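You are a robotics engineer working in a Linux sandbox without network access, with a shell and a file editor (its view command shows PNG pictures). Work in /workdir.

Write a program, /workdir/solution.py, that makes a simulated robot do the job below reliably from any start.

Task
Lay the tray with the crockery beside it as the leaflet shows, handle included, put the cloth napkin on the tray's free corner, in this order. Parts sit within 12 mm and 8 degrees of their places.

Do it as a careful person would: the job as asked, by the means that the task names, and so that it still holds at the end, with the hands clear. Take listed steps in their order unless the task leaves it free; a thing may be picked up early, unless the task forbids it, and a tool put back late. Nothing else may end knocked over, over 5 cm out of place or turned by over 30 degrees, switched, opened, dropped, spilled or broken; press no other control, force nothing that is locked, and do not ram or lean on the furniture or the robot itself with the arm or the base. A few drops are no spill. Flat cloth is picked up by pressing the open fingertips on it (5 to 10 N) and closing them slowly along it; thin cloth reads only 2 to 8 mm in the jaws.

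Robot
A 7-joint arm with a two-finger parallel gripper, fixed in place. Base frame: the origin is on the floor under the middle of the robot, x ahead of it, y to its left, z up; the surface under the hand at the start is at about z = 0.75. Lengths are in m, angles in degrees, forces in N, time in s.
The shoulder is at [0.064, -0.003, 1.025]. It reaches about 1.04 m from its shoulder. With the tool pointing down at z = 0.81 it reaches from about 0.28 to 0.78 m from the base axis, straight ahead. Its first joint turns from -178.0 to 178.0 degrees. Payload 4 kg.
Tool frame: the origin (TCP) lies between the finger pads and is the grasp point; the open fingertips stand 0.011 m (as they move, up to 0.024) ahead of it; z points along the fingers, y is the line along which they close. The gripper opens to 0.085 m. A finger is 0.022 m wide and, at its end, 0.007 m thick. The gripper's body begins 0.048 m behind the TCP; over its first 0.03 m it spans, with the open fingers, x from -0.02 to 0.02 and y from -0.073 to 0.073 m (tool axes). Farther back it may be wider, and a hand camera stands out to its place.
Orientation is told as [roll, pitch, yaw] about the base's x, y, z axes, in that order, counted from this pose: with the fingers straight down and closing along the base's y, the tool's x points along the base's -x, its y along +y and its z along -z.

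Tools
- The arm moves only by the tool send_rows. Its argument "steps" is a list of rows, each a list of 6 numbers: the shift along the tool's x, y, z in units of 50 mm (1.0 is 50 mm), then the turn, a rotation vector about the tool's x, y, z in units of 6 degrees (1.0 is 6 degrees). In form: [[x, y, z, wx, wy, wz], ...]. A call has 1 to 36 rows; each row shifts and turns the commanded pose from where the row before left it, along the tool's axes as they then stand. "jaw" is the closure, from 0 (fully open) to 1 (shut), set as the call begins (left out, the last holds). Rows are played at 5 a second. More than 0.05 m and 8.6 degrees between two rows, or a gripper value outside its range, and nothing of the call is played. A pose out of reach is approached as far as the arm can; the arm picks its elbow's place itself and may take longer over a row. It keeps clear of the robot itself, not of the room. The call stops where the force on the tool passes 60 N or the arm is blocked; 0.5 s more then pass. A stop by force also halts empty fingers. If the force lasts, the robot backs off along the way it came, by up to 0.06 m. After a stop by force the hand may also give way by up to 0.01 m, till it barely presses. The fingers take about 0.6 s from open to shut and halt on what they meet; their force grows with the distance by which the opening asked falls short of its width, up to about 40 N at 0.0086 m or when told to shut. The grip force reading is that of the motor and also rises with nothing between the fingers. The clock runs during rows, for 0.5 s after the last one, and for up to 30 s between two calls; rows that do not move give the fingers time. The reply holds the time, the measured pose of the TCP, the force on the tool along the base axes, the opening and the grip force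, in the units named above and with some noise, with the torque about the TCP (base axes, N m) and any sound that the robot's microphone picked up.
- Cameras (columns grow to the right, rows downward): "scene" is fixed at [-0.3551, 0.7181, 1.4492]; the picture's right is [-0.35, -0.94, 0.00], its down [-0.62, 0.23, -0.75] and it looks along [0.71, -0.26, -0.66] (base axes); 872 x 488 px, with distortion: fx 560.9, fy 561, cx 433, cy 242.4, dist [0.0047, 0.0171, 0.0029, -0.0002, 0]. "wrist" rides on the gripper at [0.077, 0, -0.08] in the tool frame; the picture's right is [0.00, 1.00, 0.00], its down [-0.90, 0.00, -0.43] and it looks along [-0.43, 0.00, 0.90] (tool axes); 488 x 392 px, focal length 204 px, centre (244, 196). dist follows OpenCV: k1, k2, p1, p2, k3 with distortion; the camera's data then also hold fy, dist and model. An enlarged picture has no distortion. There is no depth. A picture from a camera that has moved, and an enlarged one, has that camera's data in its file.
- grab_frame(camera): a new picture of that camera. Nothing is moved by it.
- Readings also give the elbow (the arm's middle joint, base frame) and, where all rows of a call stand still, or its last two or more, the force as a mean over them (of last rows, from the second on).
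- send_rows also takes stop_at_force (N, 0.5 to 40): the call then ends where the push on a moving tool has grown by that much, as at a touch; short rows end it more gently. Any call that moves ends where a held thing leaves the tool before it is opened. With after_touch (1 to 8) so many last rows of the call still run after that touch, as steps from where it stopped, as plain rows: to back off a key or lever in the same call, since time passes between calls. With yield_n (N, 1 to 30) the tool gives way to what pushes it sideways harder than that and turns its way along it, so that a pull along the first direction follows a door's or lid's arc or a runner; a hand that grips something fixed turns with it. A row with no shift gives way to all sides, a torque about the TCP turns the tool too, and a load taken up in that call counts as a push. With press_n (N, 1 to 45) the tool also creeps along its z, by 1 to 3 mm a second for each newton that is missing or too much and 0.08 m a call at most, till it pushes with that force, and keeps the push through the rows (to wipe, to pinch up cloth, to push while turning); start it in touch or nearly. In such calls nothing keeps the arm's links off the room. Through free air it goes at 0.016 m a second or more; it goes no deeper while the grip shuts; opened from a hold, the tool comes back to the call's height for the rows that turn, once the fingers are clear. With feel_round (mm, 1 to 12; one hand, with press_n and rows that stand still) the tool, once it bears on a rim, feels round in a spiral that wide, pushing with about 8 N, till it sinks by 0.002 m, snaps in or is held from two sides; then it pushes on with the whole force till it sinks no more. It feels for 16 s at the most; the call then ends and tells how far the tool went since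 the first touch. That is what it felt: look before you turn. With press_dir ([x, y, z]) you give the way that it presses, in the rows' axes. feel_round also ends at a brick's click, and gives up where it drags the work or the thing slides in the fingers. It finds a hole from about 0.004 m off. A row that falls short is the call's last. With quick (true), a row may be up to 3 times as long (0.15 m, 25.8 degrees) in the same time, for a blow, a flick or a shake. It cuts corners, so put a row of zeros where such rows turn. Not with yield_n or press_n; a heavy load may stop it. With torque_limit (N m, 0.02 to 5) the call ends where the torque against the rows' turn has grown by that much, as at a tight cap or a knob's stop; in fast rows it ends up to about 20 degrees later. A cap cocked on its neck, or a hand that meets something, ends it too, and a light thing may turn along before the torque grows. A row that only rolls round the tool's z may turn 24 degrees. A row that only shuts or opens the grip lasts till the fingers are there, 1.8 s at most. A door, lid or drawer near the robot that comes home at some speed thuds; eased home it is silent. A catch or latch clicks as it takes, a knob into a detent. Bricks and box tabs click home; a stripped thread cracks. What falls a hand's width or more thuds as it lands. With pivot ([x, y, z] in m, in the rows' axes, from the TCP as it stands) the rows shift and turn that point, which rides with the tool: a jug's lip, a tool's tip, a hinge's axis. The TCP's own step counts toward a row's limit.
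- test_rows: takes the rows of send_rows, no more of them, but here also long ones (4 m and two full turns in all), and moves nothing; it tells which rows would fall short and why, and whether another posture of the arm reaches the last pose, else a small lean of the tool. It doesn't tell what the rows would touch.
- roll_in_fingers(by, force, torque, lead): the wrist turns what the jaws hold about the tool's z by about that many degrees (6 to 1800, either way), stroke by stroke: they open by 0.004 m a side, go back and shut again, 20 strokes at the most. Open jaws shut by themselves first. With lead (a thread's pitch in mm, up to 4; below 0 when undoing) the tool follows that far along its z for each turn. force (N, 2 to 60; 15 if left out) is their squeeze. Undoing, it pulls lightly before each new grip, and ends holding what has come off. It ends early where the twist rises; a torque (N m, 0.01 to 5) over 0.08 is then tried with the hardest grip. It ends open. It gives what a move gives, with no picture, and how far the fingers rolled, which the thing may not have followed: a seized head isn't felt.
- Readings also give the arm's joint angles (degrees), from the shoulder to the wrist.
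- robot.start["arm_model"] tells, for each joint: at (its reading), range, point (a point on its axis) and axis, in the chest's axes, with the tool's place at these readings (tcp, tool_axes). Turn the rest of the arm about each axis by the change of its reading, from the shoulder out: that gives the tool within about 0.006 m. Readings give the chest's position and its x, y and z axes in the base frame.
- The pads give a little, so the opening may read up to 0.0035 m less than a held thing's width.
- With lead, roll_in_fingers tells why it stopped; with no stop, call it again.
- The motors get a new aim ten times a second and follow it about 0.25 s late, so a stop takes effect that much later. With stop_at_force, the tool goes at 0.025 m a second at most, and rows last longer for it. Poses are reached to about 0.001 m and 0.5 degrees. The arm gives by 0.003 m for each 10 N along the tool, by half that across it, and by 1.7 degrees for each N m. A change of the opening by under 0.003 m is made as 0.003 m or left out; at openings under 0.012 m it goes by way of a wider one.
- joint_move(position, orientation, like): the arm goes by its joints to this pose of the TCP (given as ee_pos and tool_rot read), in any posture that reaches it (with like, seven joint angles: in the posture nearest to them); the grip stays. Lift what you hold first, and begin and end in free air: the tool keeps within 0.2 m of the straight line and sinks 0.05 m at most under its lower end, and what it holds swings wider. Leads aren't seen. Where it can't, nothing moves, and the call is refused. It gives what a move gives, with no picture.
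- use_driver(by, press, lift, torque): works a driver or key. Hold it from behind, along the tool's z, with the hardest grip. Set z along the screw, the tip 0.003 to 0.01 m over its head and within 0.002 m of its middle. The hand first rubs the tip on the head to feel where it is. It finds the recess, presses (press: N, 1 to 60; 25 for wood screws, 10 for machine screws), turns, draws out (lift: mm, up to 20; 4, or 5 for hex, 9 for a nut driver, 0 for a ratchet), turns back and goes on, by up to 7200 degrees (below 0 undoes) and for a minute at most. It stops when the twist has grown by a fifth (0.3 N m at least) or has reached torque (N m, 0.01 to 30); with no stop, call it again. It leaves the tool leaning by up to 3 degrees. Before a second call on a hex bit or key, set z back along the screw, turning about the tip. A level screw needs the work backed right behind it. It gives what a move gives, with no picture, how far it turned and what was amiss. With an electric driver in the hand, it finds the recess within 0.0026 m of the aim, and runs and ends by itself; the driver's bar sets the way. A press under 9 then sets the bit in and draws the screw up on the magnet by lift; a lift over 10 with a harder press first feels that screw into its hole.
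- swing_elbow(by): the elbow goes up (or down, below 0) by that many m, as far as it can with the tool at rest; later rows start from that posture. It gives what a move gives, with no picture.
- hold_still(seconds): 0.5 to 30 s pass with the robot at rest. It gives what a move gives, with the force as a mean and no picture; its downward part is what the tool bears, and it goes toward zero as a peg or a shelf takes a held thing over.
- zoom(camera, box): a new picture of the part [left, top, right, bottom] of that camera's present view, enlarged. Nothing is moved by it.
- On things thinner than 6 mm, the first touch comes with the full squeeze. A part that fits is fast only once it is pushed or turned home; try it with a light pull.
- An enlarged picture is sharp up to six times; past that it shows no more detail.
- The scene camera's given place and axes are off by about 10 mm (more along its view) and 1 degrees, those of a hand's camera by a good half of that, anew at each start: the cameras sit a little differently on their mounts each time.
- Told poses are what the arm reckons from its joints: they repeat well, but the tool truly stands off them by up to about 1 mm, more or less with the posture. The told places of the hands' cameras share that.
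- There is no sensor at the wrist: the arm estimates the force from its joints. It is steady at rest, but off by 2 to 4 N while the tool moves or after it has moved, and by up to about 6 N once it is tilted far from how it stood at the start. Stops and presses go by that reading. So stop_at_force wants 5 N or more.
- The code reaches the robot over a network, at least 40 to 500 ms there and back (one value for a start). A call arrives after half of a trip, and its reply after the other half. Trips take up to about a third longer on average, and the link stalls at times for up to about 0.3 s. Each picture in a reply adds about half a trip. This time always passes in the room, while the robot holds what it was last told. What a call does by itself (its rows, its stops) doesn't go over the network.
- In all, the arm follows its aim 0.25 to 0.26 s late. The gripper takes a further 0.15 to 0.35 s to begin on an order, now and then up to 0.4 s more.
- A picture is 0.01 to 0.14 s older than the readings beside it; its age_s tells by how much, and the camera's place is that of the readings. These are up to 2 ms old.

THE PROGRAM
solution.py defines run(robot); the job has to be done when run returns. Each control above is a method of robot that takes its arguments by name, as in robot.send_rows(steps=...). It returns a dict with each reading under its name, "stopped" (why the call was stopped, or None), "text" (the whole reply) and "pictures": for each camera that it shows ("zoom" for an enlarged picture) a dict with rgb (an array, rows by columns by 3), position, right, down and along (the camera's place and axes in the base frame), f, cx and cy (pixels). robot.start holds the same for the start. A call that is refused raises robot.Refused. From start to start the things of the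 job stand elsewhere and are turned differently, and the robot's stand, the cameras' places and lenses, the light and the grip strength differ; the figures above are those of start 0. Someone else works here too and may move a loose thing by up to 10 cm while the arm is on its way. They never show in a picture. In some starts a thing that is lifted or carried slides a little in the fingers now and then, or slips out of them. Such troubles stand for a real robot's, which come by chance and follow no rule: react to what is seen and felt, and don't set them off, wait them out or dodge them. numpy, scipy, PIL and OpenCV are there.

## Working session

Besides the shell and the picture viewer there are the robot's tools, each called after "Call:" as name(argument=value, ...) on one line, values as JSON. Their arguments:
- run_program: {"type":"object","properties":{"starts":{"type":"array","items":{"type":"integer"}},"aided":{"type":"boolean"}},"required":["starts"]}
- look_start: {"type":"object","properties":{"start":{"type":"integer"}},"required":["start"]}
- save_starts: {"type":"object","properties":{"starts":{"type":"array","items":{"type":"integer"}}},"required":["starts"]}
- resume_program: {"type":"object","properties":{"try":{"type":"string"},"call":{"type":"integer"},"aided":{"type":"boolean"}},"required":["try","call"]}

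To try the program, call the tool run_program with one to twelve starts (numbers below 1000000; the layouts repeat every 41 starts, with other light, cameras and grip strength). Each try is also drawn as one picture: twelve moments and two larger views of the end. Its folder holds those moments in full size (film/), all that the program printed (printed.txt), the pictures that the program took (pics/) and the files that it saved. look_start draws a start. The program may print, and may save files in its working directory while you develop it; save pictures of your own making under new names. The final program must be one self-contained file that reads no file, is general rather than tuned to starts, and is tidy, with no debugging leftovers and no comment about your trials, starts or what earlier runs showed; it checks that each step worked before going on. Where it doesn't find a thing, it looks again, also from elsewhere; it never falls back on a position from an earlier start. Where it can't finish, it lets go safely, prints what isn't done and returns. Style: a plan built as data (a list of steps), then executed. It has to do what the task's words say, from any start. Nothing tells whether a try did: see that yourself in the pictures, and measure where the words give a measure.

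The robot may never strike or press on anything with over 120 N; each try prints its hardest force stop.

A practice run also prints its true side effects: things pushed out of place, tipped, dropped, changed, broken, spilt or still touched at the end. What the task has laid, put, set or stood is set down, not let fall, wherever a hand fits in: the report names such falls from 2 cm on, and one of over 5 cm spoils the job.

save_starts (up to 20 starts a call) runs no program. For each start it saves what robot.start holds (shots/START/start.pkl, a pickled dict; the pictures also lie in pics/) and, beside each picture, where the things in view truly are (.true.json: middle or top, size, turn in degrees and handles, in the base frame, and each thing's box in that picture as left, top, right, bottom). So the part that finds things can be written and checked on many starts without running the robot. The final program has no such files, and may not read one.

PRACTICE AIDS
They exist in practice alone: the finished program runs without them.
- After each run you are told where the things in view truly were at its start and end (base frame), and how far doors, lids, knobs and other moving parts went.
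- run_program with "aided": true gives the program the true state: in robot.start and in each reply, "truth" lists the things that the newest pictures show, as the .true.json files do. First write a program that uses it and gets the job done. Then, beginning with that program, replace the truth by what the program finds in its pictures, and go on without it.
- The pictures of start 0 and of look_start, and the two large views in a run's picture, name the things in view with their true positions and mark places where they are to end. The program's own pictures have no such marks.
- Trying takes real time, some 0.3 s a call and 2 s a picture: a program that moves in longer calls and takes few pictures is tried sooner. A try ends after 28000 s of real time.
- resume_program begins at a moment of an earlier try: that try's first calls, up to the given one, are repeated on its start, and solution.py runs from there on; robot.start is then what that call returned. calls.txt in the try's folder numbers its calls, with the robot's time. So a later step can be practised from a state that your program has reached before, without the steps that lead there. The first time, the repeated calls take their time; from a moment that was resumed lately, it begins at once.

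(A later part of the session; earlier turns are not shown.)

Call:
run_program(starts=[1,2,3,4,5,6], aided=true)

```text
start 1: the program ran to its end; ended at 173 s after 152 calls; force stops 0; side effects: none; picture: runs/013_start1/film.png
truly, at the start (base frame, m): saucer middle [0.637, 0.401, 0.761], turned -64.0 degrees; coffee cup middle [0.191, 0.74, 0.784], turned -78.0 degrees; steel creamer middle [0.063, 0.651, 0.777], turned -51.0 degrees; small sugar pot middle [0.453, 0.276, 0.778], turned -81.0 degrees; cloth napkin middle [0.332, 0.393, 0.752], its own corners [[0.253, 0.401, 0.751], [0.26, 0.387, 0.753], [0.261, 0.392, 0.753], [0.259, 0.396, 0.755]], 28% lying open; tray's free corner top [0.449, 0.472, 0.754], turned -44.0 degrees; wooden tray middle [0.414, 0.554, 0.757], turned -44.0 degrees
truly, at the end (base frame, m): saucer middle [0.374, 0.593, 0.765], turned -48.0 degrees; coffee cup middle [0.382, 0.58, 0.796], turned -64.0 degrees; steel creamer middle [0.502, 0.563, 0.781], turned -43.0 degrees; small sugar pot middle [0.542, 0.527, 0.782], turned -81.0 degrees; cloth napkin middle [0.332, 0.393, 0.752], its own corners [[0.253, 0.401, 0.751], [0.26, 0.387, 0.753], [0.261, 0.392, 0.753], [0.259, 0.396, 0.755]], 28% lying open; tray's free corner top [0.449, 0.472, 0.754], turned -44.0 degrees; wooden tray middle [0.414, 0.554, 0.757], turned -44.0 degrees
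, 0.5266, 0.7914] F [-0.4, -0.6, 1.9] w 0.0464 g 41.4 q [56, 64, 23, 48, -21, 62, -98]  
     true pot [0.541, 0.527, 0.804] -> [0.541, 0.527, 0.782] yaw -81.0 -> -81.0 tilt 0 @ down sugar pot
140 down sugar pot t=160 n=4 [0.54, 0.5262, 0.7895] F [-0.6, -1.2, -1.4] w 0.0644 g 0.1 q [56, 64, 23, 48, -21, 62, -98]  EXTRA ['mean force:[-0.55, -0.95, -0.75]']
141 down sugar pot t=162 n=6 [0.5321, 0.5225, 0.849] F [-0.5, 0.4, -1.4] w 0.0644 g 0.1 q [57, 59, 24, 47, -20, 67, -99]  
142 look sugar pot t=163 n=2 [0.5326, 0.522, 0.8902] F [-2.1, -1.4, 0.2] w 0.0644 g 0.1 q [57, 57, 24, 44, -19, 73, -100]  
143 look sugar pot t=167 n=15 [0.498, 0.4788, 0.9136] F [-0.3, 0.0, -1.8] w 0.085 g 0.1 q [48, 46, 2, 60, -2, 64, 2]  
LAY sugar pot 1 off 1.0 mm 0.0 deg
147 check t=170 n=7 [0.3512, 0.4704, 0.9897] F [-0.9, -1.4, -0.1] w 0.085 g 0.2 q [57, 30, -1, 77, 1, 65, 0]  
149 look napkin t=172 n=7 [0.2958, 0.3384, 0.9099] F [-0.2, -0.3, -1.4] w 0.085 g 0.1 q [53, 18, -2, 113, 0, 40, 0]  
real 154 s

start 2: the program ran to its end; ended at 126 s after 117 calls; force stops 0; side effects: none; picture: runs/013_start2/film.png
truly, at the start (base frame, m): saucer middle [0.582, 0.343, 0.761], turned 133.0 degrees; coffee cup middle [0.188, 0.741, 0.784], turned 27.0 degrees; steel creamer middle [0.077, 0.67, 0.777], turned -60.0 degrees; small sugar pot middle [0.432, 0.266, 0.778], turned -37.0 degrees; cloth napkin middle [0.332, 0.393, 0.752], its own corners [[0.253, 0.401, 0.751], [0.26, 0.387, 0.753], [0.262, 0.392, 0.753], [0.259, 0.396, 0.755]], 28% lying open; tray's free corner top [0.45, 0.472, 0.754], turned -44.0 degrees; wooden tray middle [0.414, 0.554, 0.757], turned -44.0 degrees
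truly, at the end (base frame, m): saucer middle [0.374, 0.595, 0.765], turned 148.0 degrees; coffee cup middle [0.381, 0.582, 0.796], turned -64.0 degrees; steel creamer middle [0.502, 0.565, 0.781], turned -46.0 degrees; small sugar pot middle [0.541, 0.528, 0.782], turned -37.0 degrees; cloth napkin middle [0.332, 0.393, 0.752], its own corners [[0.253, 0.401, 0.751], [0.26, 0.387, 0.753], [0.262, 0.392, 0.753], [0.259, 0.396, 0.755]], 28% lying open; tray's free corner top [0.45, 0.472, 0.754], turned -44.0 degrees; wooden tray middle [0.414, 0.554, 0.757], turned -44.0 degrees
7 [0.5385, 0.5282, 0.7936] F [0.0, 0.3, 3.2] w 0.0452 g 25.6 q [61, 69, 33, 40, -23, 71, -57]  
     true pot [0.542, 0.527, 0.805] -> [0.541, 0.527, 0.782] yaw -37.0 -> -37.0 tilt 0 @ down sugar pot
105 down sugar pot t=115 n=4 [0.5384, 0.5284, 0.7936] F [0.8, 0.1, 0.5] w 0.0636 g 0.0 q [61, 69, 33, 39, -23, 71, -57]  EXTRA ['mean force:[0.68, 0.0, 0.57]']
106 down sugar pot t=118 n=7 [0.5287, 0.5303, 0.8502] F [0.2, -0.3, 0.0] w 0.0636 g 0.0 q [61, 65, 33, 38, -21, 77, -58]  
107 look sugar pot t=118 n=2 [0.5283, 0.53, 0.89] F [0.9, 0.4, 0.0] w 0.0636 g 0.1 q [60, 63, 33, 33, -21, 82, -58]  
108 look sugar pot t=121 n=11 [0.4974, 0.4795, 0.9141] F [0.1, 0.2, 0.0] w 0.0852 g 0.1 q [55, 47, 18, 61, -15, 66, 9]  
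LAY sugar pot 1 off 0.8 mm 0.0 deg
112 check t=124 n=7 [0.3525, 0.4688, 0.9906] F [-0.3, 1.1, 1.1] w 0.0852 g 0.0 q [68, 29, 17, 78, -10, 65, 8]  
114 look napkin t=126 n=7 [0.2959, 0.3386, 0.9098] F [-0.3, 1.4, 0.2] w 0.0852 g 0.1 q [67, 18, 16, 113, -8, 41, 10]  
real 115 s

start 3: the program ran to its end; ended at 135 s after 130 calls; force stops 0; side effects: none; picture: runs/013_start3/film.png
truly, at the start (base frame, m): saucer middle [0.64, 0.261, 0.761], turned -55.0 degrees; coffee cup middle [0.306, 0.668, 0.784], turned -101.0 degrees; steel creamer middle [0.174, 0.593, 0.777], turned -76.0 degrees; small sugar pot middle [0.514, 0.165, 0.778], turned -62.0 degrees; cloth napkin middle [0.402, 0.322, 0.752], its own corners [[0.324, 0.33, 0.751], [0.331, 0.316, 0.753], [0.332, 0.322, 0.753], [0.33, 0.325, 0.755]], 28% lying open; tray's free corner top [0.52, 0.402, 0.754], turned -44.0 degrees
truly, at the end (base frame, m): saucer middle [0.443, 0.523, 0.765], turned -41.0 degrees; coffee cup middle [0.45, 0.511, 0.796], turned -63.0 degrees; steel creamer middle [0.575, 0.495, 0.781], turned -44.0 degrees; small sugar pot middle [0.612, 0.456, 0.782], turned -61.0 degrees; cloth napkin middle [0.402, 0.322, 0.752], its own corners [[0.324, 0.33, 0.751], [0.331, 0.316, 0.753], [0.332, 0.322, 0.753], [0.33, 0.325, 0.755]], 28% lying open; tray's free corner top [0.52, 0.402, 0.754], turned -44.0 degrees; wooden tray middle [0.485, 0.483, 0.757], turned -44.0 degrees
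6104, 0.4568, 0.7929] F [-0.7, 0.8, 2.8] w 0.0449 g 39.7 q [43, 66, 1, 41, 8, 66, -61]  
     true pot [0.611, 0.457, 0.803] -> [0.613, 0.456, 0.782] yaw -61.0 -> -61.0 tilt 0 @ down sugar pot
118 down sugar pot t=125 n=4 [0.6102, 0.4565, 0.7928] F [-0.6, -0.3, 0.6] w 0.0644 g 0.1 q [43, 66, 1, 41, 8, 67, -61]  EXTRA ['mean force:[-0.58, -0.41, 0.65]']
119 down sugar pot t=127 n=7 [0.5997, 0.4591, 0.8502] F [0.3, -0.4, -1.4] w 0.0644 g 0.0 q [44, 62, 1, 40, 7, 72, -60]  
120 look sugar pot t=128 n=2 [0.5999, 0.4593, 0.8893] F [-0.7, 0.9, -1.0] w 0.0644 g 0.1 q [44, 60, 1, 35, 7, 78, -60]  
121 look sugar pot t=130 n=9 [0.5619, 0.4146, 0.9146] F [-1.0, -0.2, -1.1] w 0.085 g 0.0 q [33, 48, -13, 59, 11, 66, -6]  
LAY sugar pot 1 off 0.2 mm 0.0 deg
125 check t=132 n=7 [0.4147, 0.4049, 0.9907] F [-1.1, 0.4, -1.1] w 0.085 g 0.1 q [37, 29, -18, 80, 10, 64, -7]  
127 look napkin t=134 n=7 [0.3551, 0.2769, 0.9107] F [-1.0, -0.1, -0.5] w 0.085 g 0.1 q [29, 18, -17, 113, 8, 40, -8]  
real 122 s

start 4: the program ran to its end; ended at 119 s after 117 calls; force stops 0; side effects: none; picture: runs/013_start4/film.png
truly, at the start (base frame, m): saucer middle [0.616, 0.283, 0.761], turned -39.0 degrees; coffee cup middle [0.305, 0.685, 0.784], turned -29.0 degrees; steel creamer middle [0.115, 0.576, 0.777], turned -47.0 degrees; small sugar pot middle [0.534, 0.173, 0.778], turned -28.0 degrees; cloth napkin middle [0.402, 0.322, 0.752], its own corners [[0.324, 0.33, 0.751], [0.331, 0.316, 0.753], [0.332, 0.322, 0.753], [0.33, 0.325, 0.755]], 28% lying open; tray's free corner top [0.52, 0.402, 0.754], turned -44.0 degrees
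truly, at the end (base frame, m): saucer middle [0.444, 0.522, 0.765], turned -24.0 degrees; coffee cup middle [0.452, 0.508, 0.796], turned -65.0 degrees; steel creamer middle [0.574, 0.493, 0.781], turned -44.0 degrees; small sugar pot middle [0.613, 0.455, 0.782], turned -28.0 degrees; cloth napkin middle [0.402, 0.322, 0.752], its own corners [[0.324, 0.33, 0.751], [0.331, 0.316, 0.753], [0.332, 0.322, 0.753], [0.33, 0.325, 0.755]], 28% lying open; tray's free corner top [0.52, 0.402, 0.754], turned -44.0 degrees; wooden tray middle [0.485, 0.483, 0.757], turned -44.0 degrees
as much as was asked; the commanded pose now lies on the row's line, as far along as the tool got"]
     true pot [0.612, 0.456, 0.805] -> [0.613, 0.456, 0.782] yaw -28.0 -> -28.0 tilt 1 @ down sugar pot
105 down sugar pot t=109 n=4 [0.6103, 0.4566, 0.7938] F [0.3, 1.1, 1.2] w 0.0642 g 0.1 q [45, 66, 7, 41, 1, 67, -58]  EXTRA ['mean force:[0.29, 0.98, 1.26]']
106 down sugar pot t=111 n=7 [0.5997, 0.4597, 0.8533] F [-0.4, 0.5, -1.8] w 0.0642 g 0.1 q [46, 61, 8, 39, 1, 73, -58]  
107 look sugar pot t=112 n=2 [0.6001, 0.4589, 0.8901] F [0.1, -1.8, 0.8] w 0.0642 g 0.1 q [46, 60, 8, 36, 1, 78, -57]  
108 look sugar pot t=114 n=9 [0.5615, 0.4146, 0.9139] F [-0.3, -0.8, 0.7] w 0.0851 g 0.1 q [36, 47, -7, 60, 6, 65, -3]  
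LAY sugar pot 1 off 1.5 mm 0.0 deg
112 check t=117 n=7 [0.4144, 0.4052, 0.9898] F [0.7, -0.8, 0.3] w 0.0851 g 0.2 q [41, 28, -11, 80, 6, 63, -5]  
114 look napkin t=119 n=7 [0.3542, 0.2777, 0.91] F [0.0, 1.0, -0.4] w 0.0851 g 0.1 q [34, 18, -10, 113, 5, 40, -4]  
real 110 s

start 5: the program ran to its end; ended at 132 s after 117 calls; force stops 0; side effects: none; picture: runs/013_start5/film.png
truly, at the start (base frame, m): saucer middle [0.656, 0.21, 0.761], turned 138.0 degrees; coffee cup middle [0.316, 0.595, 0.784], turned -128.0 degrees; steel creamer middle [0.181, 0.54, 0.777], turned -30.0 degrees; small sugar pot middle [0.557, 0.13, 0.778], turned -28.0 degrees; cloth napkin middle [0.438, 0.287, 0.752], its own corners [[0.359, 0.295, 0.751], [0.366, 0.281, 0.753], [0.367, 0.286, 0.753], [0.365, 0.29, 0.755]], 28% lying open; tray's free corner top [0.556, 0.366, 0.754], turned -44.0 degrees; wooden tray middle [0.52, 0.448, 0.757], turned -44.0 degrees
truly, at the end (base frame, m): saucer middle [0.48, 0.486, 0.765], turned 169.0 degrees; coffee cup middle [0.488, 0.473, 0.796], turned -65.0 degrees; steel creamer middle [0.609, 0.458, 0.781], turned -45.0 degrees; small sugar pot middle [0.647, 0.422, 0.782], turned -28.0 degrees; cloth napkin middle [0.438, 0.287, 0.752], its own corners [[0.359, 0.295, 0.751], [0.366, 0.281, 0.753], [0.367, 0.286, 0.753], [0.365, 0.29, 0.755]], 28% lying open; tray's free corner top [0.556, 0.366, 0.754], turned -44.0 degrees; wooden tray middle [0.52, 0.448, 0.757], turned -44.0 degrees
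=118 n=7 [0.6457, 0.4218, 0.7934] F [1.3, 1.0, 3.0] w 0.0446 g 36.3 q [39, 67, 0, 39, 8, 67, -57]  
     true pot [0.646, 0.422, 0.806] -> [0.647, 0.422, 0.782] yaw -28.0 -> -28.0 tilt 0 @ down sugar pot
105 down sugar pot t=121 n=4 [0.6453, 0.4218, 0.7908] F [1.1, 3.1, 1.9] w 0.0644 g 0.2 q [39, 67, 0, 39, 8, 67, -57]  EXTRA ['mean force:[1.21, 2.26, 2.21]']
106 down sugar pot t=122 n=6 [0.6353, 0.4245, 0.8497] F [1.6, 2.0, -0.5] w 0.0644 g 0.1 q [39, 62, 0, 38, 8, 72, -56]  
107 look sugar pot t=124 n=2 [0.6358, 0.4247, 0.8905] F [2.0, 2.3, -0.5] w 0.0644 g 0.1 q [39, 61, 0, 34, 8, 78, -56]  
108 look sugar pot t=126 n=9 [0.5944, 0.3827, 0.9143] F [2.9, 2.8, 1.4] w 0.0853 g 0.2 q [29, 49, -14, 57, 11, 67, -6]  
LAY sugar pot 1 off 0.8 mm 0.0 deg
112 check t=129 n=7 [0.4454, 0.373, 0.9887] F [1.8, 2.1, -0.5] w 0.0853 g 0.1 q [32, 29, -18, 80, 10, 63, -8]  
114 look napkin t=131 n=5 [0.3862, 0.2477, 0.9105] F [3.3, 3.4, 1.3] w 0.0853 g 0.0 q [23, 19, -17, 112, 8, 41, -7]  
real 117 s

start 6: the program ran to its end; ended at 145 s after 139 calls; force stops 0; side effects: none; picture: runs/013_start6/film.png
truly, at the start (base frame, m): saucer middle [0.612, 0.29, 0.761], turned -45.0 degrees; coffee cup middle [0.303, 0.654, 0.784], turned 73.0 degrees; steel creamer middle [0.138, 0.564, 0.777], turned -32.0 degrees; small sugar pot middle [0.477, 0.174, 0.778], turned -52.0 degrees; cloth napkin middle [0.403, 0.322, 0.752], its own corners [[0.324, 0.33, 0.751], [0.331, 0.316, 0.753], [0.332, 0.322, 0.753], [0.33, 0.325, 0.755]], 28% lying open; tray's free corner top [0.52, 0.401, 0.754], turned -44.0 degrees; wooden tray middle [0.485, 0.483, 0.757], turned -44.0 degrees
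truly, at the end (base frame, m): saucer middle [0.444, 0.523, 0.765], turned -29.0 degrees; coffee cup middle [0.451, 0.511, 0.796], turned -62.0 degrees; steel creamer middle [0.574, 0.494, 0.781], turned -44.0 degrees; small sugar pot middle [0.612, 0.456, 0.782], turned -57.0 degrees; cloth napkin middle [0.403, 0.322, 0.752], its own corners [[0.324, 0.33, 0.751], [0.331, 0.316, 0.753], [0.332, 0.322, 0.753], [0.33, 0.325, 0.755]], 28% lying open; tray's free corner top [0.52, 0.402, 0.754], turned -44.0 degrees; wooden tray middle [0.485, 0.483, 0.757], turned -44.0 degrees
, 0.4572, 0.7948] F [-1.5, -2.6, 6.2] w 0.0449 g 30.2 q [51, 67, 29, 41, -19, 69, -50]  
     true pot [0.612, 0.457, 0.803] -> [0.613, 0.457, 0.782] yaw -56.0 -> -57.0 tilt 1 @ down sugar pot
127 down sugar pot t=134 n=4 [0.6101, 0.4573, 0.7948] F [-0.3, -0.8, 1.0] w 0.0648 g 0.1 q [51, 67, 29, 41, -19, 69, -50]  EXTRA ['mean force:[-0.28, -0.87, 1.28]']
128 down sugar pot t=136 n=6 [0.6, 0.4603, 0.8497] F [-3.2, 0.9, 0.3] w 0.0648 g 0.0 q [52, 63, 29, 39, -18, 74, -51]  
129 look sugar pot t=137 n=2 [0.6001, 0.4596, 0.8903] F [0.5, -1.7, 1.5] w 0.0648 g 0.0 q [51, 62, 29, 35, -17, 80, -51]  
130 look sugar pot t=140 n=10 [0.5624, 0.4148, 0.9146] F [0.0, -0.8, 1.4] w 0.0852 g 0.0 q [46, 47, 15, 60, -12, 66, 8]  
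LAY sugar pot 1 off 0.2 mm 0.0 deg
134 check t=142 n=7 [0.4147, 0.4053, 0.9897] F [-1.0, -0.2, 0.1] w 0.0852 g 0.0 q [56, 27, 12, 81, -7, 63, 6]  
136 look napkin t=144 n=7 [0.356, 0.2762, 0.911] F [-0.7, -1.1, -0.2] w 0.0852 g 0.1 q [54, 17, 15, 114, -7, 40, 9]  
real 131 s
```

```bash
cd /workdir; cat > p.sh <<'E'
#!/bin/bash
for n in "$@"; do for d in /workdir/runs/$(printf %03d ${n%%_*})_start${S:-*}; do echo "== $d"; grep -E "${G:-.}" $d/printed.txt | grep -v '^ *$' | cut -c1-${W:-260}; done; done
E
G='LAY|LOST|EXTRA|TEST|ROUTE|UNFIN|real|true.*@ (hover|entry|surv|look)|^[0-9]+ (surv|look|hover|entry|in|lift|carry).*STOP' ./p.sh 13 | grep -v "LAY .* 0 off"
```

```text
== /workdir/runs/013_start1
20 in saucer t=24 n=4 [0.6586, 0.3216, 0.7807] F [-2.9, 1.3, 1.7] w 0.0055 g 38.8 q [0, 77, -15, 47, -42, 73, 28]  EXTRA ['mean force:[-2.56, 1.03, 0.76]']
27 down saucer t=35 n=4 [0.4151, 0.5225, 0.7887] F [-0.8, 0.9, -0.9] w 0.0199 g 0.0 q [18, 68, -25, 77, -47, 49, 37]  EXTRA ['mean force:[-1.1, 0.89, 0.05]']
LAY saucer 1 off 1.7 mm 0.0 deg
46 in cup t=54 n=4 [0.1449, 0.7327, 0.8214] F [-0.4, 0.5, -1.6] w 0.0059 g 40.3 q [81, 62, -6, 46, 8, 59, 30]  EXTRA ['mean force:[-0.66, 0.03, -1.0]']
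53 down cup t=66 n=4 [0.3364, 0.5605, 0.8319] F [-0.2, 0.4, -1.2] w 0.032 g 0.0 q [50, 48, -17, 77, 9, 44, 63]  EXTRA ['mean force:[-0.52, 0.32, -1.41]']
LAY cup 1 off 2.8 mm -4.0 deg
68 in cup t=81 n=4 [0.3261, 0.6082, 0.8318] F [-1.4, 0.3, -2.3] w 0.0066 g 41.1 q [71, 59, 2, 49, 6, 71, 3]  EXTRA ['mean force:[-1.54, 0.22, -2.05]']
75 down cup t=89 n=4 [0.3272, 0.609, 0.8318] F [-0.8, -0.9, -0.9] w 0.0324 g 0.0 q [71, 59, 2, 48, 5, 71, 0]  EXTRA ['mean force:[-0.89, -0.83, -1.01]']
LAY cup 2 off 1.6 mm 0.0 deg
     true creamer [0.063, 0.651, 0.777] -> [0.074, 0.604, 0.777] yaw -51.0 -> -50.0 tilt 0 @ entry creamer
     true creamer [0.074, 0.604, 0.777] -> [0.076, 0.595, 0.777] yaw -50.0 -> -50.0 tilt 0 @ entry creamer
     true creamer [0.076, 0.595, 0.777] -> [0.084, 0.56, 0.777] yaw -50.0 -> -50.0 tilt 0 @ entry creamer
LAY creamer 1 off 418.2 mm 6.0 deg
107 in creamer t=120 n=4 [0.0821, 0.5591, 0.7896] F [-1.9, -0.3, -1.4] w 0.041 g 41.1 q [99, 47, 12, 87, 0, 41, -61]  EXTRA ['mean force:[-2.01, -0.42, -1.36]']
114 down creamer t=131 n=4 [0.5007, 0.5634, 0.7937] F [-0.7, -0.4, -0.2] w 0.064 g 0.1 q [53, 62, 2, 49, 0, 58, -17]  EXTRA ['mean force:[-0.83, -0.67, 0.0]']
LAY creamer 2 off 1.7 mm -1.0 deg
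133 in sugar pot t=151 n=4 [0.4513, 0.2753, 0.7875] F [-1.5, -0.6, -0.4] w 0.0464 g 41.0 q [47, 38, 17, 108, -23, 27, -73]  EXTRA ['mean force:[-1.6, -0.82, -0.47]']
140 down sugar pot t=160 n=4 [0.54, 0.5262, 0.7895] F [-0.6, -1.2, -1.4] w 0.0644 g 0.1 q [56, 64, 23, 48, -21, 62, -98]  EXTRA ['mean force:[-0.55, -0.95, -0.75]']
LAY sugar pot 1 off 1.0 mm 0.0 deg
real 154 s
== /workdir/runs/013_start2
20 in saucer t=21 n=4 [0.6027, 0.2637, 0.7806] F [-1.7, 0.4, 2.3] w 0.0064 g 25.4 q [4, 68, 6, 67, -61, 78, 47]  EXTRA ['mean force:[-1.91, 0.03, 1.56]']
27 down saucer t=32 n=4 [0.4147, 0.5232, 0.7879] F [-1.2, -0.5, -0.3] w 0.02 g 0.0 q [30, 64, -2, 78, -68, 61, 47]  EXTRA ['mean force:[-1.14, -0.7, 0.1]']
LAY saucer 1 off 1.7 mm 0.0 deg
46 in cup t=50 n=4 [0.1598, 0.688, 0.8209] F [-0.8, 0.4, 1.2] w 0.0068 g 25.3 q [83, 58, 2, 52, -1, 60, 80]  EXTRA ['mean force:[-0.8, 0.19, 1.32]']
51 down cup t=58 n=8 [0.3277, 0.6109, 0.8322] F [0.9, 0.1, 0.0] w 0.0068 g 25.9 q [77, 60, 22, 48, -12, 72, 8] STOP stopped in row 8: the force on the tool changed by as much as was asked; the commanded pos EXTRA ["stopped in row 8:the force on the tool change
53 down cup t=60 n=4 [0.3277, 0.6109, 0.8321] F [0.8, 0.4, 1.8] w 0.0316 g 0.1 q [77, 60, 22, 48, -12, 72, 8]  EXTRA ['mean force:[0.8, 0.26, 1.49]']
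LAY cup 1 off 0.6 mm 0.0 deg
72 in creamer t=78 n=4 [0.0756, 0.6687, 0.7891] F [-0.7, 0.8, 0.7] w 0.0408 g 25.0 q [105, 64, 34, 53, -22, 66, -66]  EXTRA ['mean force:[-0.66, 0.8, 0.86]']
77 down creamer t=87 n=7 [0.501, 0.565, 0.8015] F [-1.0, 0.3, 1.9] w 0.04 g 24.0 q [61, 63, 22, 49, -18, 61, -13] STOP stopped in row 7: the force on the tool changed by as much as was asked; the commanded pos EXTRA ["stopped in row 7:the force on the tool cha
79 down creamer t=89 n=4 [0.5009, 0.5646, 0.8014] F [-0.6, 0.1, 1.0] w 0.0644 g 0.0 q [61, 63, 22, 49, -18, 60, -13]  EXTRA ['mean force:[-0.69, 0.19, 1.09]']
LAY creamer 1 off 0.3 mm 2.0 deg
98 in sugar pot t=106 n=4 [0.43, 0.2669, 0.7894] F [-0.4, 0.5, 1.4] w 0.0452 g 26.2 q [62, 39, 30, 111, -23, 28, -33]  EXTRA ['mean force:[-0.38, 0.39, 1.59]']
105 down sugar pot t=115 n=4 [0.5384, 0.5284, 0.7936] F [0.8, 0.1, 0.5] w 0.0636 g 0.0 q [61, 69, 33, 39, -23, 71, -57]  EXTRA ['mean force:[0.68, 0.0, 0.57]']
LAY sugar pot 1 off 0.8 mm 0.0 deg
real 115 s
== /workdir/runs/013_start3
20 in saucer t=21 n=4 [0.6617, 0.182, 0.7833] F [0.0, 0.1, 1.2] w 0.0059 g 38.9 q [-18, 81, -39, 45, -14, 77, 23]  EXTRA ['mean force:[0.14, 0.43, 0.4]']
27 down saucer t=31 n=4 [0.4857, 0.4513, 0.7903] F [-0.3, 1.3, -3.5] w 0.0199 g 0.3 q [1, 76, -45, 69, -16, 52, 21]  EXTRA ['mean force:[-0.63, 1.54, -2.73]']
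LAY saucer 1 off 0.6 mm 0.0 deg
46 in cup t=47 n=4 [0.2618, 0.666, 0.8215] F [-0.6, 0.2, -0.3] w 0.0062 g 39.7 q [68, 64, -23, 44, 29, 71, 22]  EXTRA ['mean force:[-0.81, 0.25, -0.27]']
51 down cup t=54 n=8 [0.4163, 0.4827, 0.8328] F [-0.9, 0.4, -1.9] w 0.0062 g 39.3 q [34, 51, -36, 78, 36, 53, 67] STOP stopped in row 8: the force on the tool changed by as much as was asked; the commanded pos EXTRA ["stopped in row 8:the force on the tool cha
53 down cup t=56 n=4 [0.4162, 0.4828, 0.8329] F [-0.6, 0.2, -0.3] w 0.032 g 0.0 q [34, 51, -36, 78, 36, 53, 67]  EXTRA ['mean force:[-0.77, 0.29, -0.6]']
LAY cup 1 off 1.0 mm -1.0 deg
     true creamer [0.174, 0.593, 0.777] -> [0.234, 0.628, 0.777] yaw -76.0 -> -78.0 tilt 0 @ entry creamer
LAY creamer 1 off 364.8 mm 34.0 deg
85 in creamer t=85 n=4 [0.2314, 0.628, 0.7898] F [-2.6, 0.4, 0.2] w 0.041 g 39.8 q [80, 58, 1, 59, 9, 60, -83]  EXTRA ['mean force:[-2.59, 0.27, 0.3]']
92 down creamer t=98 n=4 [0.5722, 0.4936, 0.7936] F [-1.5, 1.1, 0.1] w 0.0636 g 0.0 q [39, 62, -14, 51, 17, 57, -19]  EXTRA ['mean force:[-1.54, 0.94, 0.05]']
LAY creamer 2 off 1.5 mm 0.0 deg
111 in sugar pot t=115 n=4 [0.5122, 0.1656, 0.789] F [-1.5, 0.8, -1.2] w 0.0449 g 39.6 q [25, 38, 1, 107, 12, 26, -49]  EXTRA ['mean force:[-1.47, 0.83, -1.13]']
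118 down sugar pot t=125 n=4 [0.6102, 0.4565, 0.7928] F [-0.6, -0.3, 0.6] w 0.0644 g 0.1 q [43, 66, 1, 41, 8, 67, -61]  EXTRA ['mean force:[-0.58, -0.41, 0.65]']
LAY sugar pot 1 off 0.2 mm 0.0 deg
real 122 s
== /workdir/runs/013_start4
20 in saucer t=21 n=4 [0.6373, 0.2041, 0.781] F [-1.3, 1.5, 4.0] w 0.0053 g 39.6 q [-16, 76, -31, 55, -24, 71, 29]  EXTRA ['mean force:[-1.69, 0.18, 3.65]']
27 down saucer t=31 n=4 [0.4854, 0.4509, 0.7886] F [-4.1, -0.9, 2.3] w 0.0201 g 0.0 q [5, 73, -36, 69, -26, 55, 27]  EXTRA ['mean force:[-3.42, -1.15, 2.83]']
LAY saucer 1 off 1.0 mm 0.0 deg
46 in cup t=47 n=4 [0.2506, 0.6666, 0.8212] F [-2.6, 0.5, 0.2] w 0.0065 g 40.7 q [69, 62, -20, 48, 25, 67, 34]  EXTRA ['mean force:[-1.72, -0.4, 0.02]']
53 down cup t=56 n=4 [0.3957, 0.5261, 0.8327] F [0.0, 0.2, 0.7] w 0.0319 g 0.1 q [55, 52, -12, 66, 19, 60, 13]  EXTRA ['mean force:[-0.01, 0.27, 0.3]']
LAY cup 1 off 2.1 mm 1.0 deg
72 in creamer t=73 n=4 [0.1134, 0.5747, 0.7897] F [-0.8, -2.0, -0.1] w 0.0407 g 40.9 q [89, 48, 0, 83, 11, 43, -66]  EXTRA ['mean force:[-1.02, -1.48, 0.36]']
77 down creamer t=82 n=7 [0.5719, 0.4931, 0.7932] F [-0.7, -1.2, -1.3] w 0.0407 g 40.3 q [41, 62, -7, 51, 10, 57, -17] STOP stopped in row 7: the force on the tool changed by as much as was asked; the commanded pos EXTRA ["stopped in row 7:the force on the too
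79 down creamer t=84 n=4 [0.5719, 0.4932, 0.7932] F [-0.6, -0.9, -1.6] w 0.065 g 0.0 q [41, 62, -7, 51, 10, 57, -17]  EXTRA ['mean force:[-0.6, -0.95, -1.62]']
LAY creamer 1 off 1.1 mm 0.0 deg
98 in sugar pot t=101 n=4 [0.5325, 0.1744, 0.7904] F [-0.7, -0.1, -0.3] w 0.0448 g 40.6 q [27, 40, 5, 103, 4, 28, -42]  EXTRA ['mean force:[-0.86, -0.26, -0.19]']
103 down sugar pot t=107 n=7 [0.6104, 0.4566, 0.7939] F [0.1, 0.8, 1.4] w 0.0448 g 40.8 q [45, 66, 7, 41, 1, 67, -58] STOP stopped in row 7: the force on the tool changed by as much as was asked; the commanded pos EXTRA ["stopped in row 7:the force on the tool
105 down sugar pot t=109 n=4 [0.6103, 0.4566, 0.7938] F [0.3, 1.1, 1.2] w 0.0642 g 0.1 q [45, 66, 7, 41, 1, 67, -58]  EXTRA ['mean force:[0.29, 0.98, 1.26]']
LAY sugar pot 1 off 1.5 mm 0.0 deg
real 110 s
== /workdir/runs/013_start5
20 in saucer t=24 n=4 [0.6571, 0.1285, 0.7823] F [0.0, -1.0, 2.7] w 0.0065 g 35.3 q [-29, 76, -40, 66, -18, 59, 24]  EXTRA ['mean force:[0.43, -0.74, 1.78]']
27 down saucer t=34 n=4 [0.5214, 0.4156, 0.7894] F [3.1, -0.2, -0.2] w 0.0202 g 0.7 q [0, 77, -44, 63, -14, 59, 21]  EXTRA ['mean force:[2.66, -0.37, 1.01]']
LAY saucer 1 off 2.4 mm 0.0 deg
46 in cup t=52 n=4 [0.279, 0.6252, 0.8206] F [2.2, 2.0, 0.0] w 0.0065 g 35.6 q [68, 62, -16, 47, 23, 74, -17]  EXTRA ['mean force:[2.08, 1.88, 0.29]']
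53 down cup t=62 n=4 [0.4429, 0.4536, 0.8319] F [0.8, 1.1, 0.7] w 0.032 g 0.1 q [31, 50, -35, 80, 37, 51, 54]  EXTRA ['mean force:[0.9, 1.04, 0.84]']
LAY cup 1 off 1.9 mm 1.0 deg
72 in creamer t=81 n=4 [0.18, 0.5384, 0.7892] F [2.1, 1.8, 1.0] w 0.0407 g 35.4 q [73, 45, -11, 92, 23, 36, -54]  EXTRA ['mean force:[2.04, 1.66, 0.94]']
79 down creamer t=93 n=4 [0.6068, 0.4569, 0.7929] F [0.8, 2.2, 0.5] w 0.0641 g 0.1 q [35, 63, -15, 50, 17, 58, -18]  EXTRA ['mean force:[0.71, 2.14, 0.65]']
LAY creamer 1 off 1.1 mm 1.0 deg
98 in sugar pot t=111 n=4 [0.5549, 0.1304, 0.7895] F [2.6, 2.5, 1.5] w 0.0446 g 35.2 q [17, 40, 0, 102, 12, 29, -42]  EXTRA ['mean force:[2.42, 2.16, 1.55]']
105 down sugar pot t=121 n=4 [0.6453, 0.4218, 0.7908] F [1.1, 3.1, 1.9] w 0.0644 g 0.2 q [39, 67, 0, 39, 8, 67, -57]  EXTRA ['mean force:[1.21, 2.26, 2.21]']
LAY sugar pot 1 off 0.8 mm 0.0 deg
real 117 s
== /workdir/runs/013_start6
20 in saucer t=22 n=4 [0.6332, 0.2105, 0.7809] F [-0.7, -0.2, 2.5] w 0.006 g 30.1 q [0, 72, 6, 57, -58, 84, 44]  EXTRA ['mean force:[-1.65, -0.2, 1.83]']
27 down saucer t=32 n=4 [0.4857, 0.4525, 0.7895] F [-3.1, -1.2, -2.2] w 0.0199 g 0.3 q [22, 67, 0, 70, -61, 71, 44]  EXTRA ['mean force:[-2.62, -0.67, -0.94]']
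LAY saucer 1 off 0.4 mm 0.0 deg
46 in cup t=50 n=4 [0.3101, 0.5926, 0.8208] F [0.5, -0.6, 1.0] w 0.0065 g 30.6 q [59, 53, -11, 66, 6, 54, 123]  EXTRA ['mean force:[0.42, -1.07, 1.05]']
51 down cup t=60 n=8 [0.404, 0.5503, 0.8374] F [0.3, -0.7, -0.8] w 0.0056 g 29.8 q [69, 58, 21, 52, -10, 71, 1] STOP stopped in row 8: the force on the tool changed by as much as was asked; the commanded pos EXTRA ["stopped in row 8:the force on the tool chang
53 down cup t=62 n=4 [0.4041, 0.5503, 0.8373] F [0.6, -0.8, 1.4] w 0.0319 g 0.1 q [69, 58, 21, 52, -10, 71, 1]  EXTRA ['mean force:[0.47, -0.94, 0.98]']
LAY cup 1 off 1.6 mm 4.0 deg
68 in cup t=74 n=4 [0.4075, 0.5528, 0.8327] F [-0.9, -0.1, 1.8] w 0.0065 g 30.6 q [69, 59, 21, 50, -11, 72, -2]  EXTRA ['mean force:[-0.97, 0.05, 1.97]']
75 down cup t=80 n=4 [0.4035, 0.5503, 0.8326] F [0.2, 0.5, -0.2] w 0.0319 g 0.0 q [69, 58, 20, 53, -9, 70, 0]  EXTRA ['mean force:[0.15, 0.09, -0.27]']
LAY cup 2 off 0.8 mm -2.0 deg
94 in creamer t=97 n=4 [0.1366, 0.5622, 0.7902] F [-1.1, -0.5, 0.8] w 0.0408 g 31.2 q [97, 47, 19, 89, -13, 38, -29]  EXTRA ['mean force:[-0.91, -0.65, 0.75]']
101 down creamer t=108 n=4 [0.5719, 0.4929, 0.7945] F [-0.2, -0.3, 0.1] w 0.064 g 0.1 q [50, 61, 16, 52, -14, 57, -4]  EXTRA ['mean force:[-0.27, -0.61, 0.14]']
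LAY creamer 1 off 0.8 mm 0.0 deg
120 in sugar pot t=125 n=4 [0.4745, 0.1753, 0.7903] F [-1.2, -2.1, 1.6] w 0.0451 g 30.8 q [44, 37, 24, 113, -20, 24, -23]  EXTRA ['mean force:[-1.23, -1.87, 1.55]']
127 down sugar pot t=134 n=4 [0.6101, 0.4573, 0.7948] F [-0.3, -0.8, 1.0] w 0.0648 g 0.1 q [51, 67, 29, 41, -19, 69, -50]  EXTRA ['mean force:[-0.28, -0.87, 1.28]']
LAY sugar pot 1 off 0.2 mm 0.0 deg
real 131 s
```

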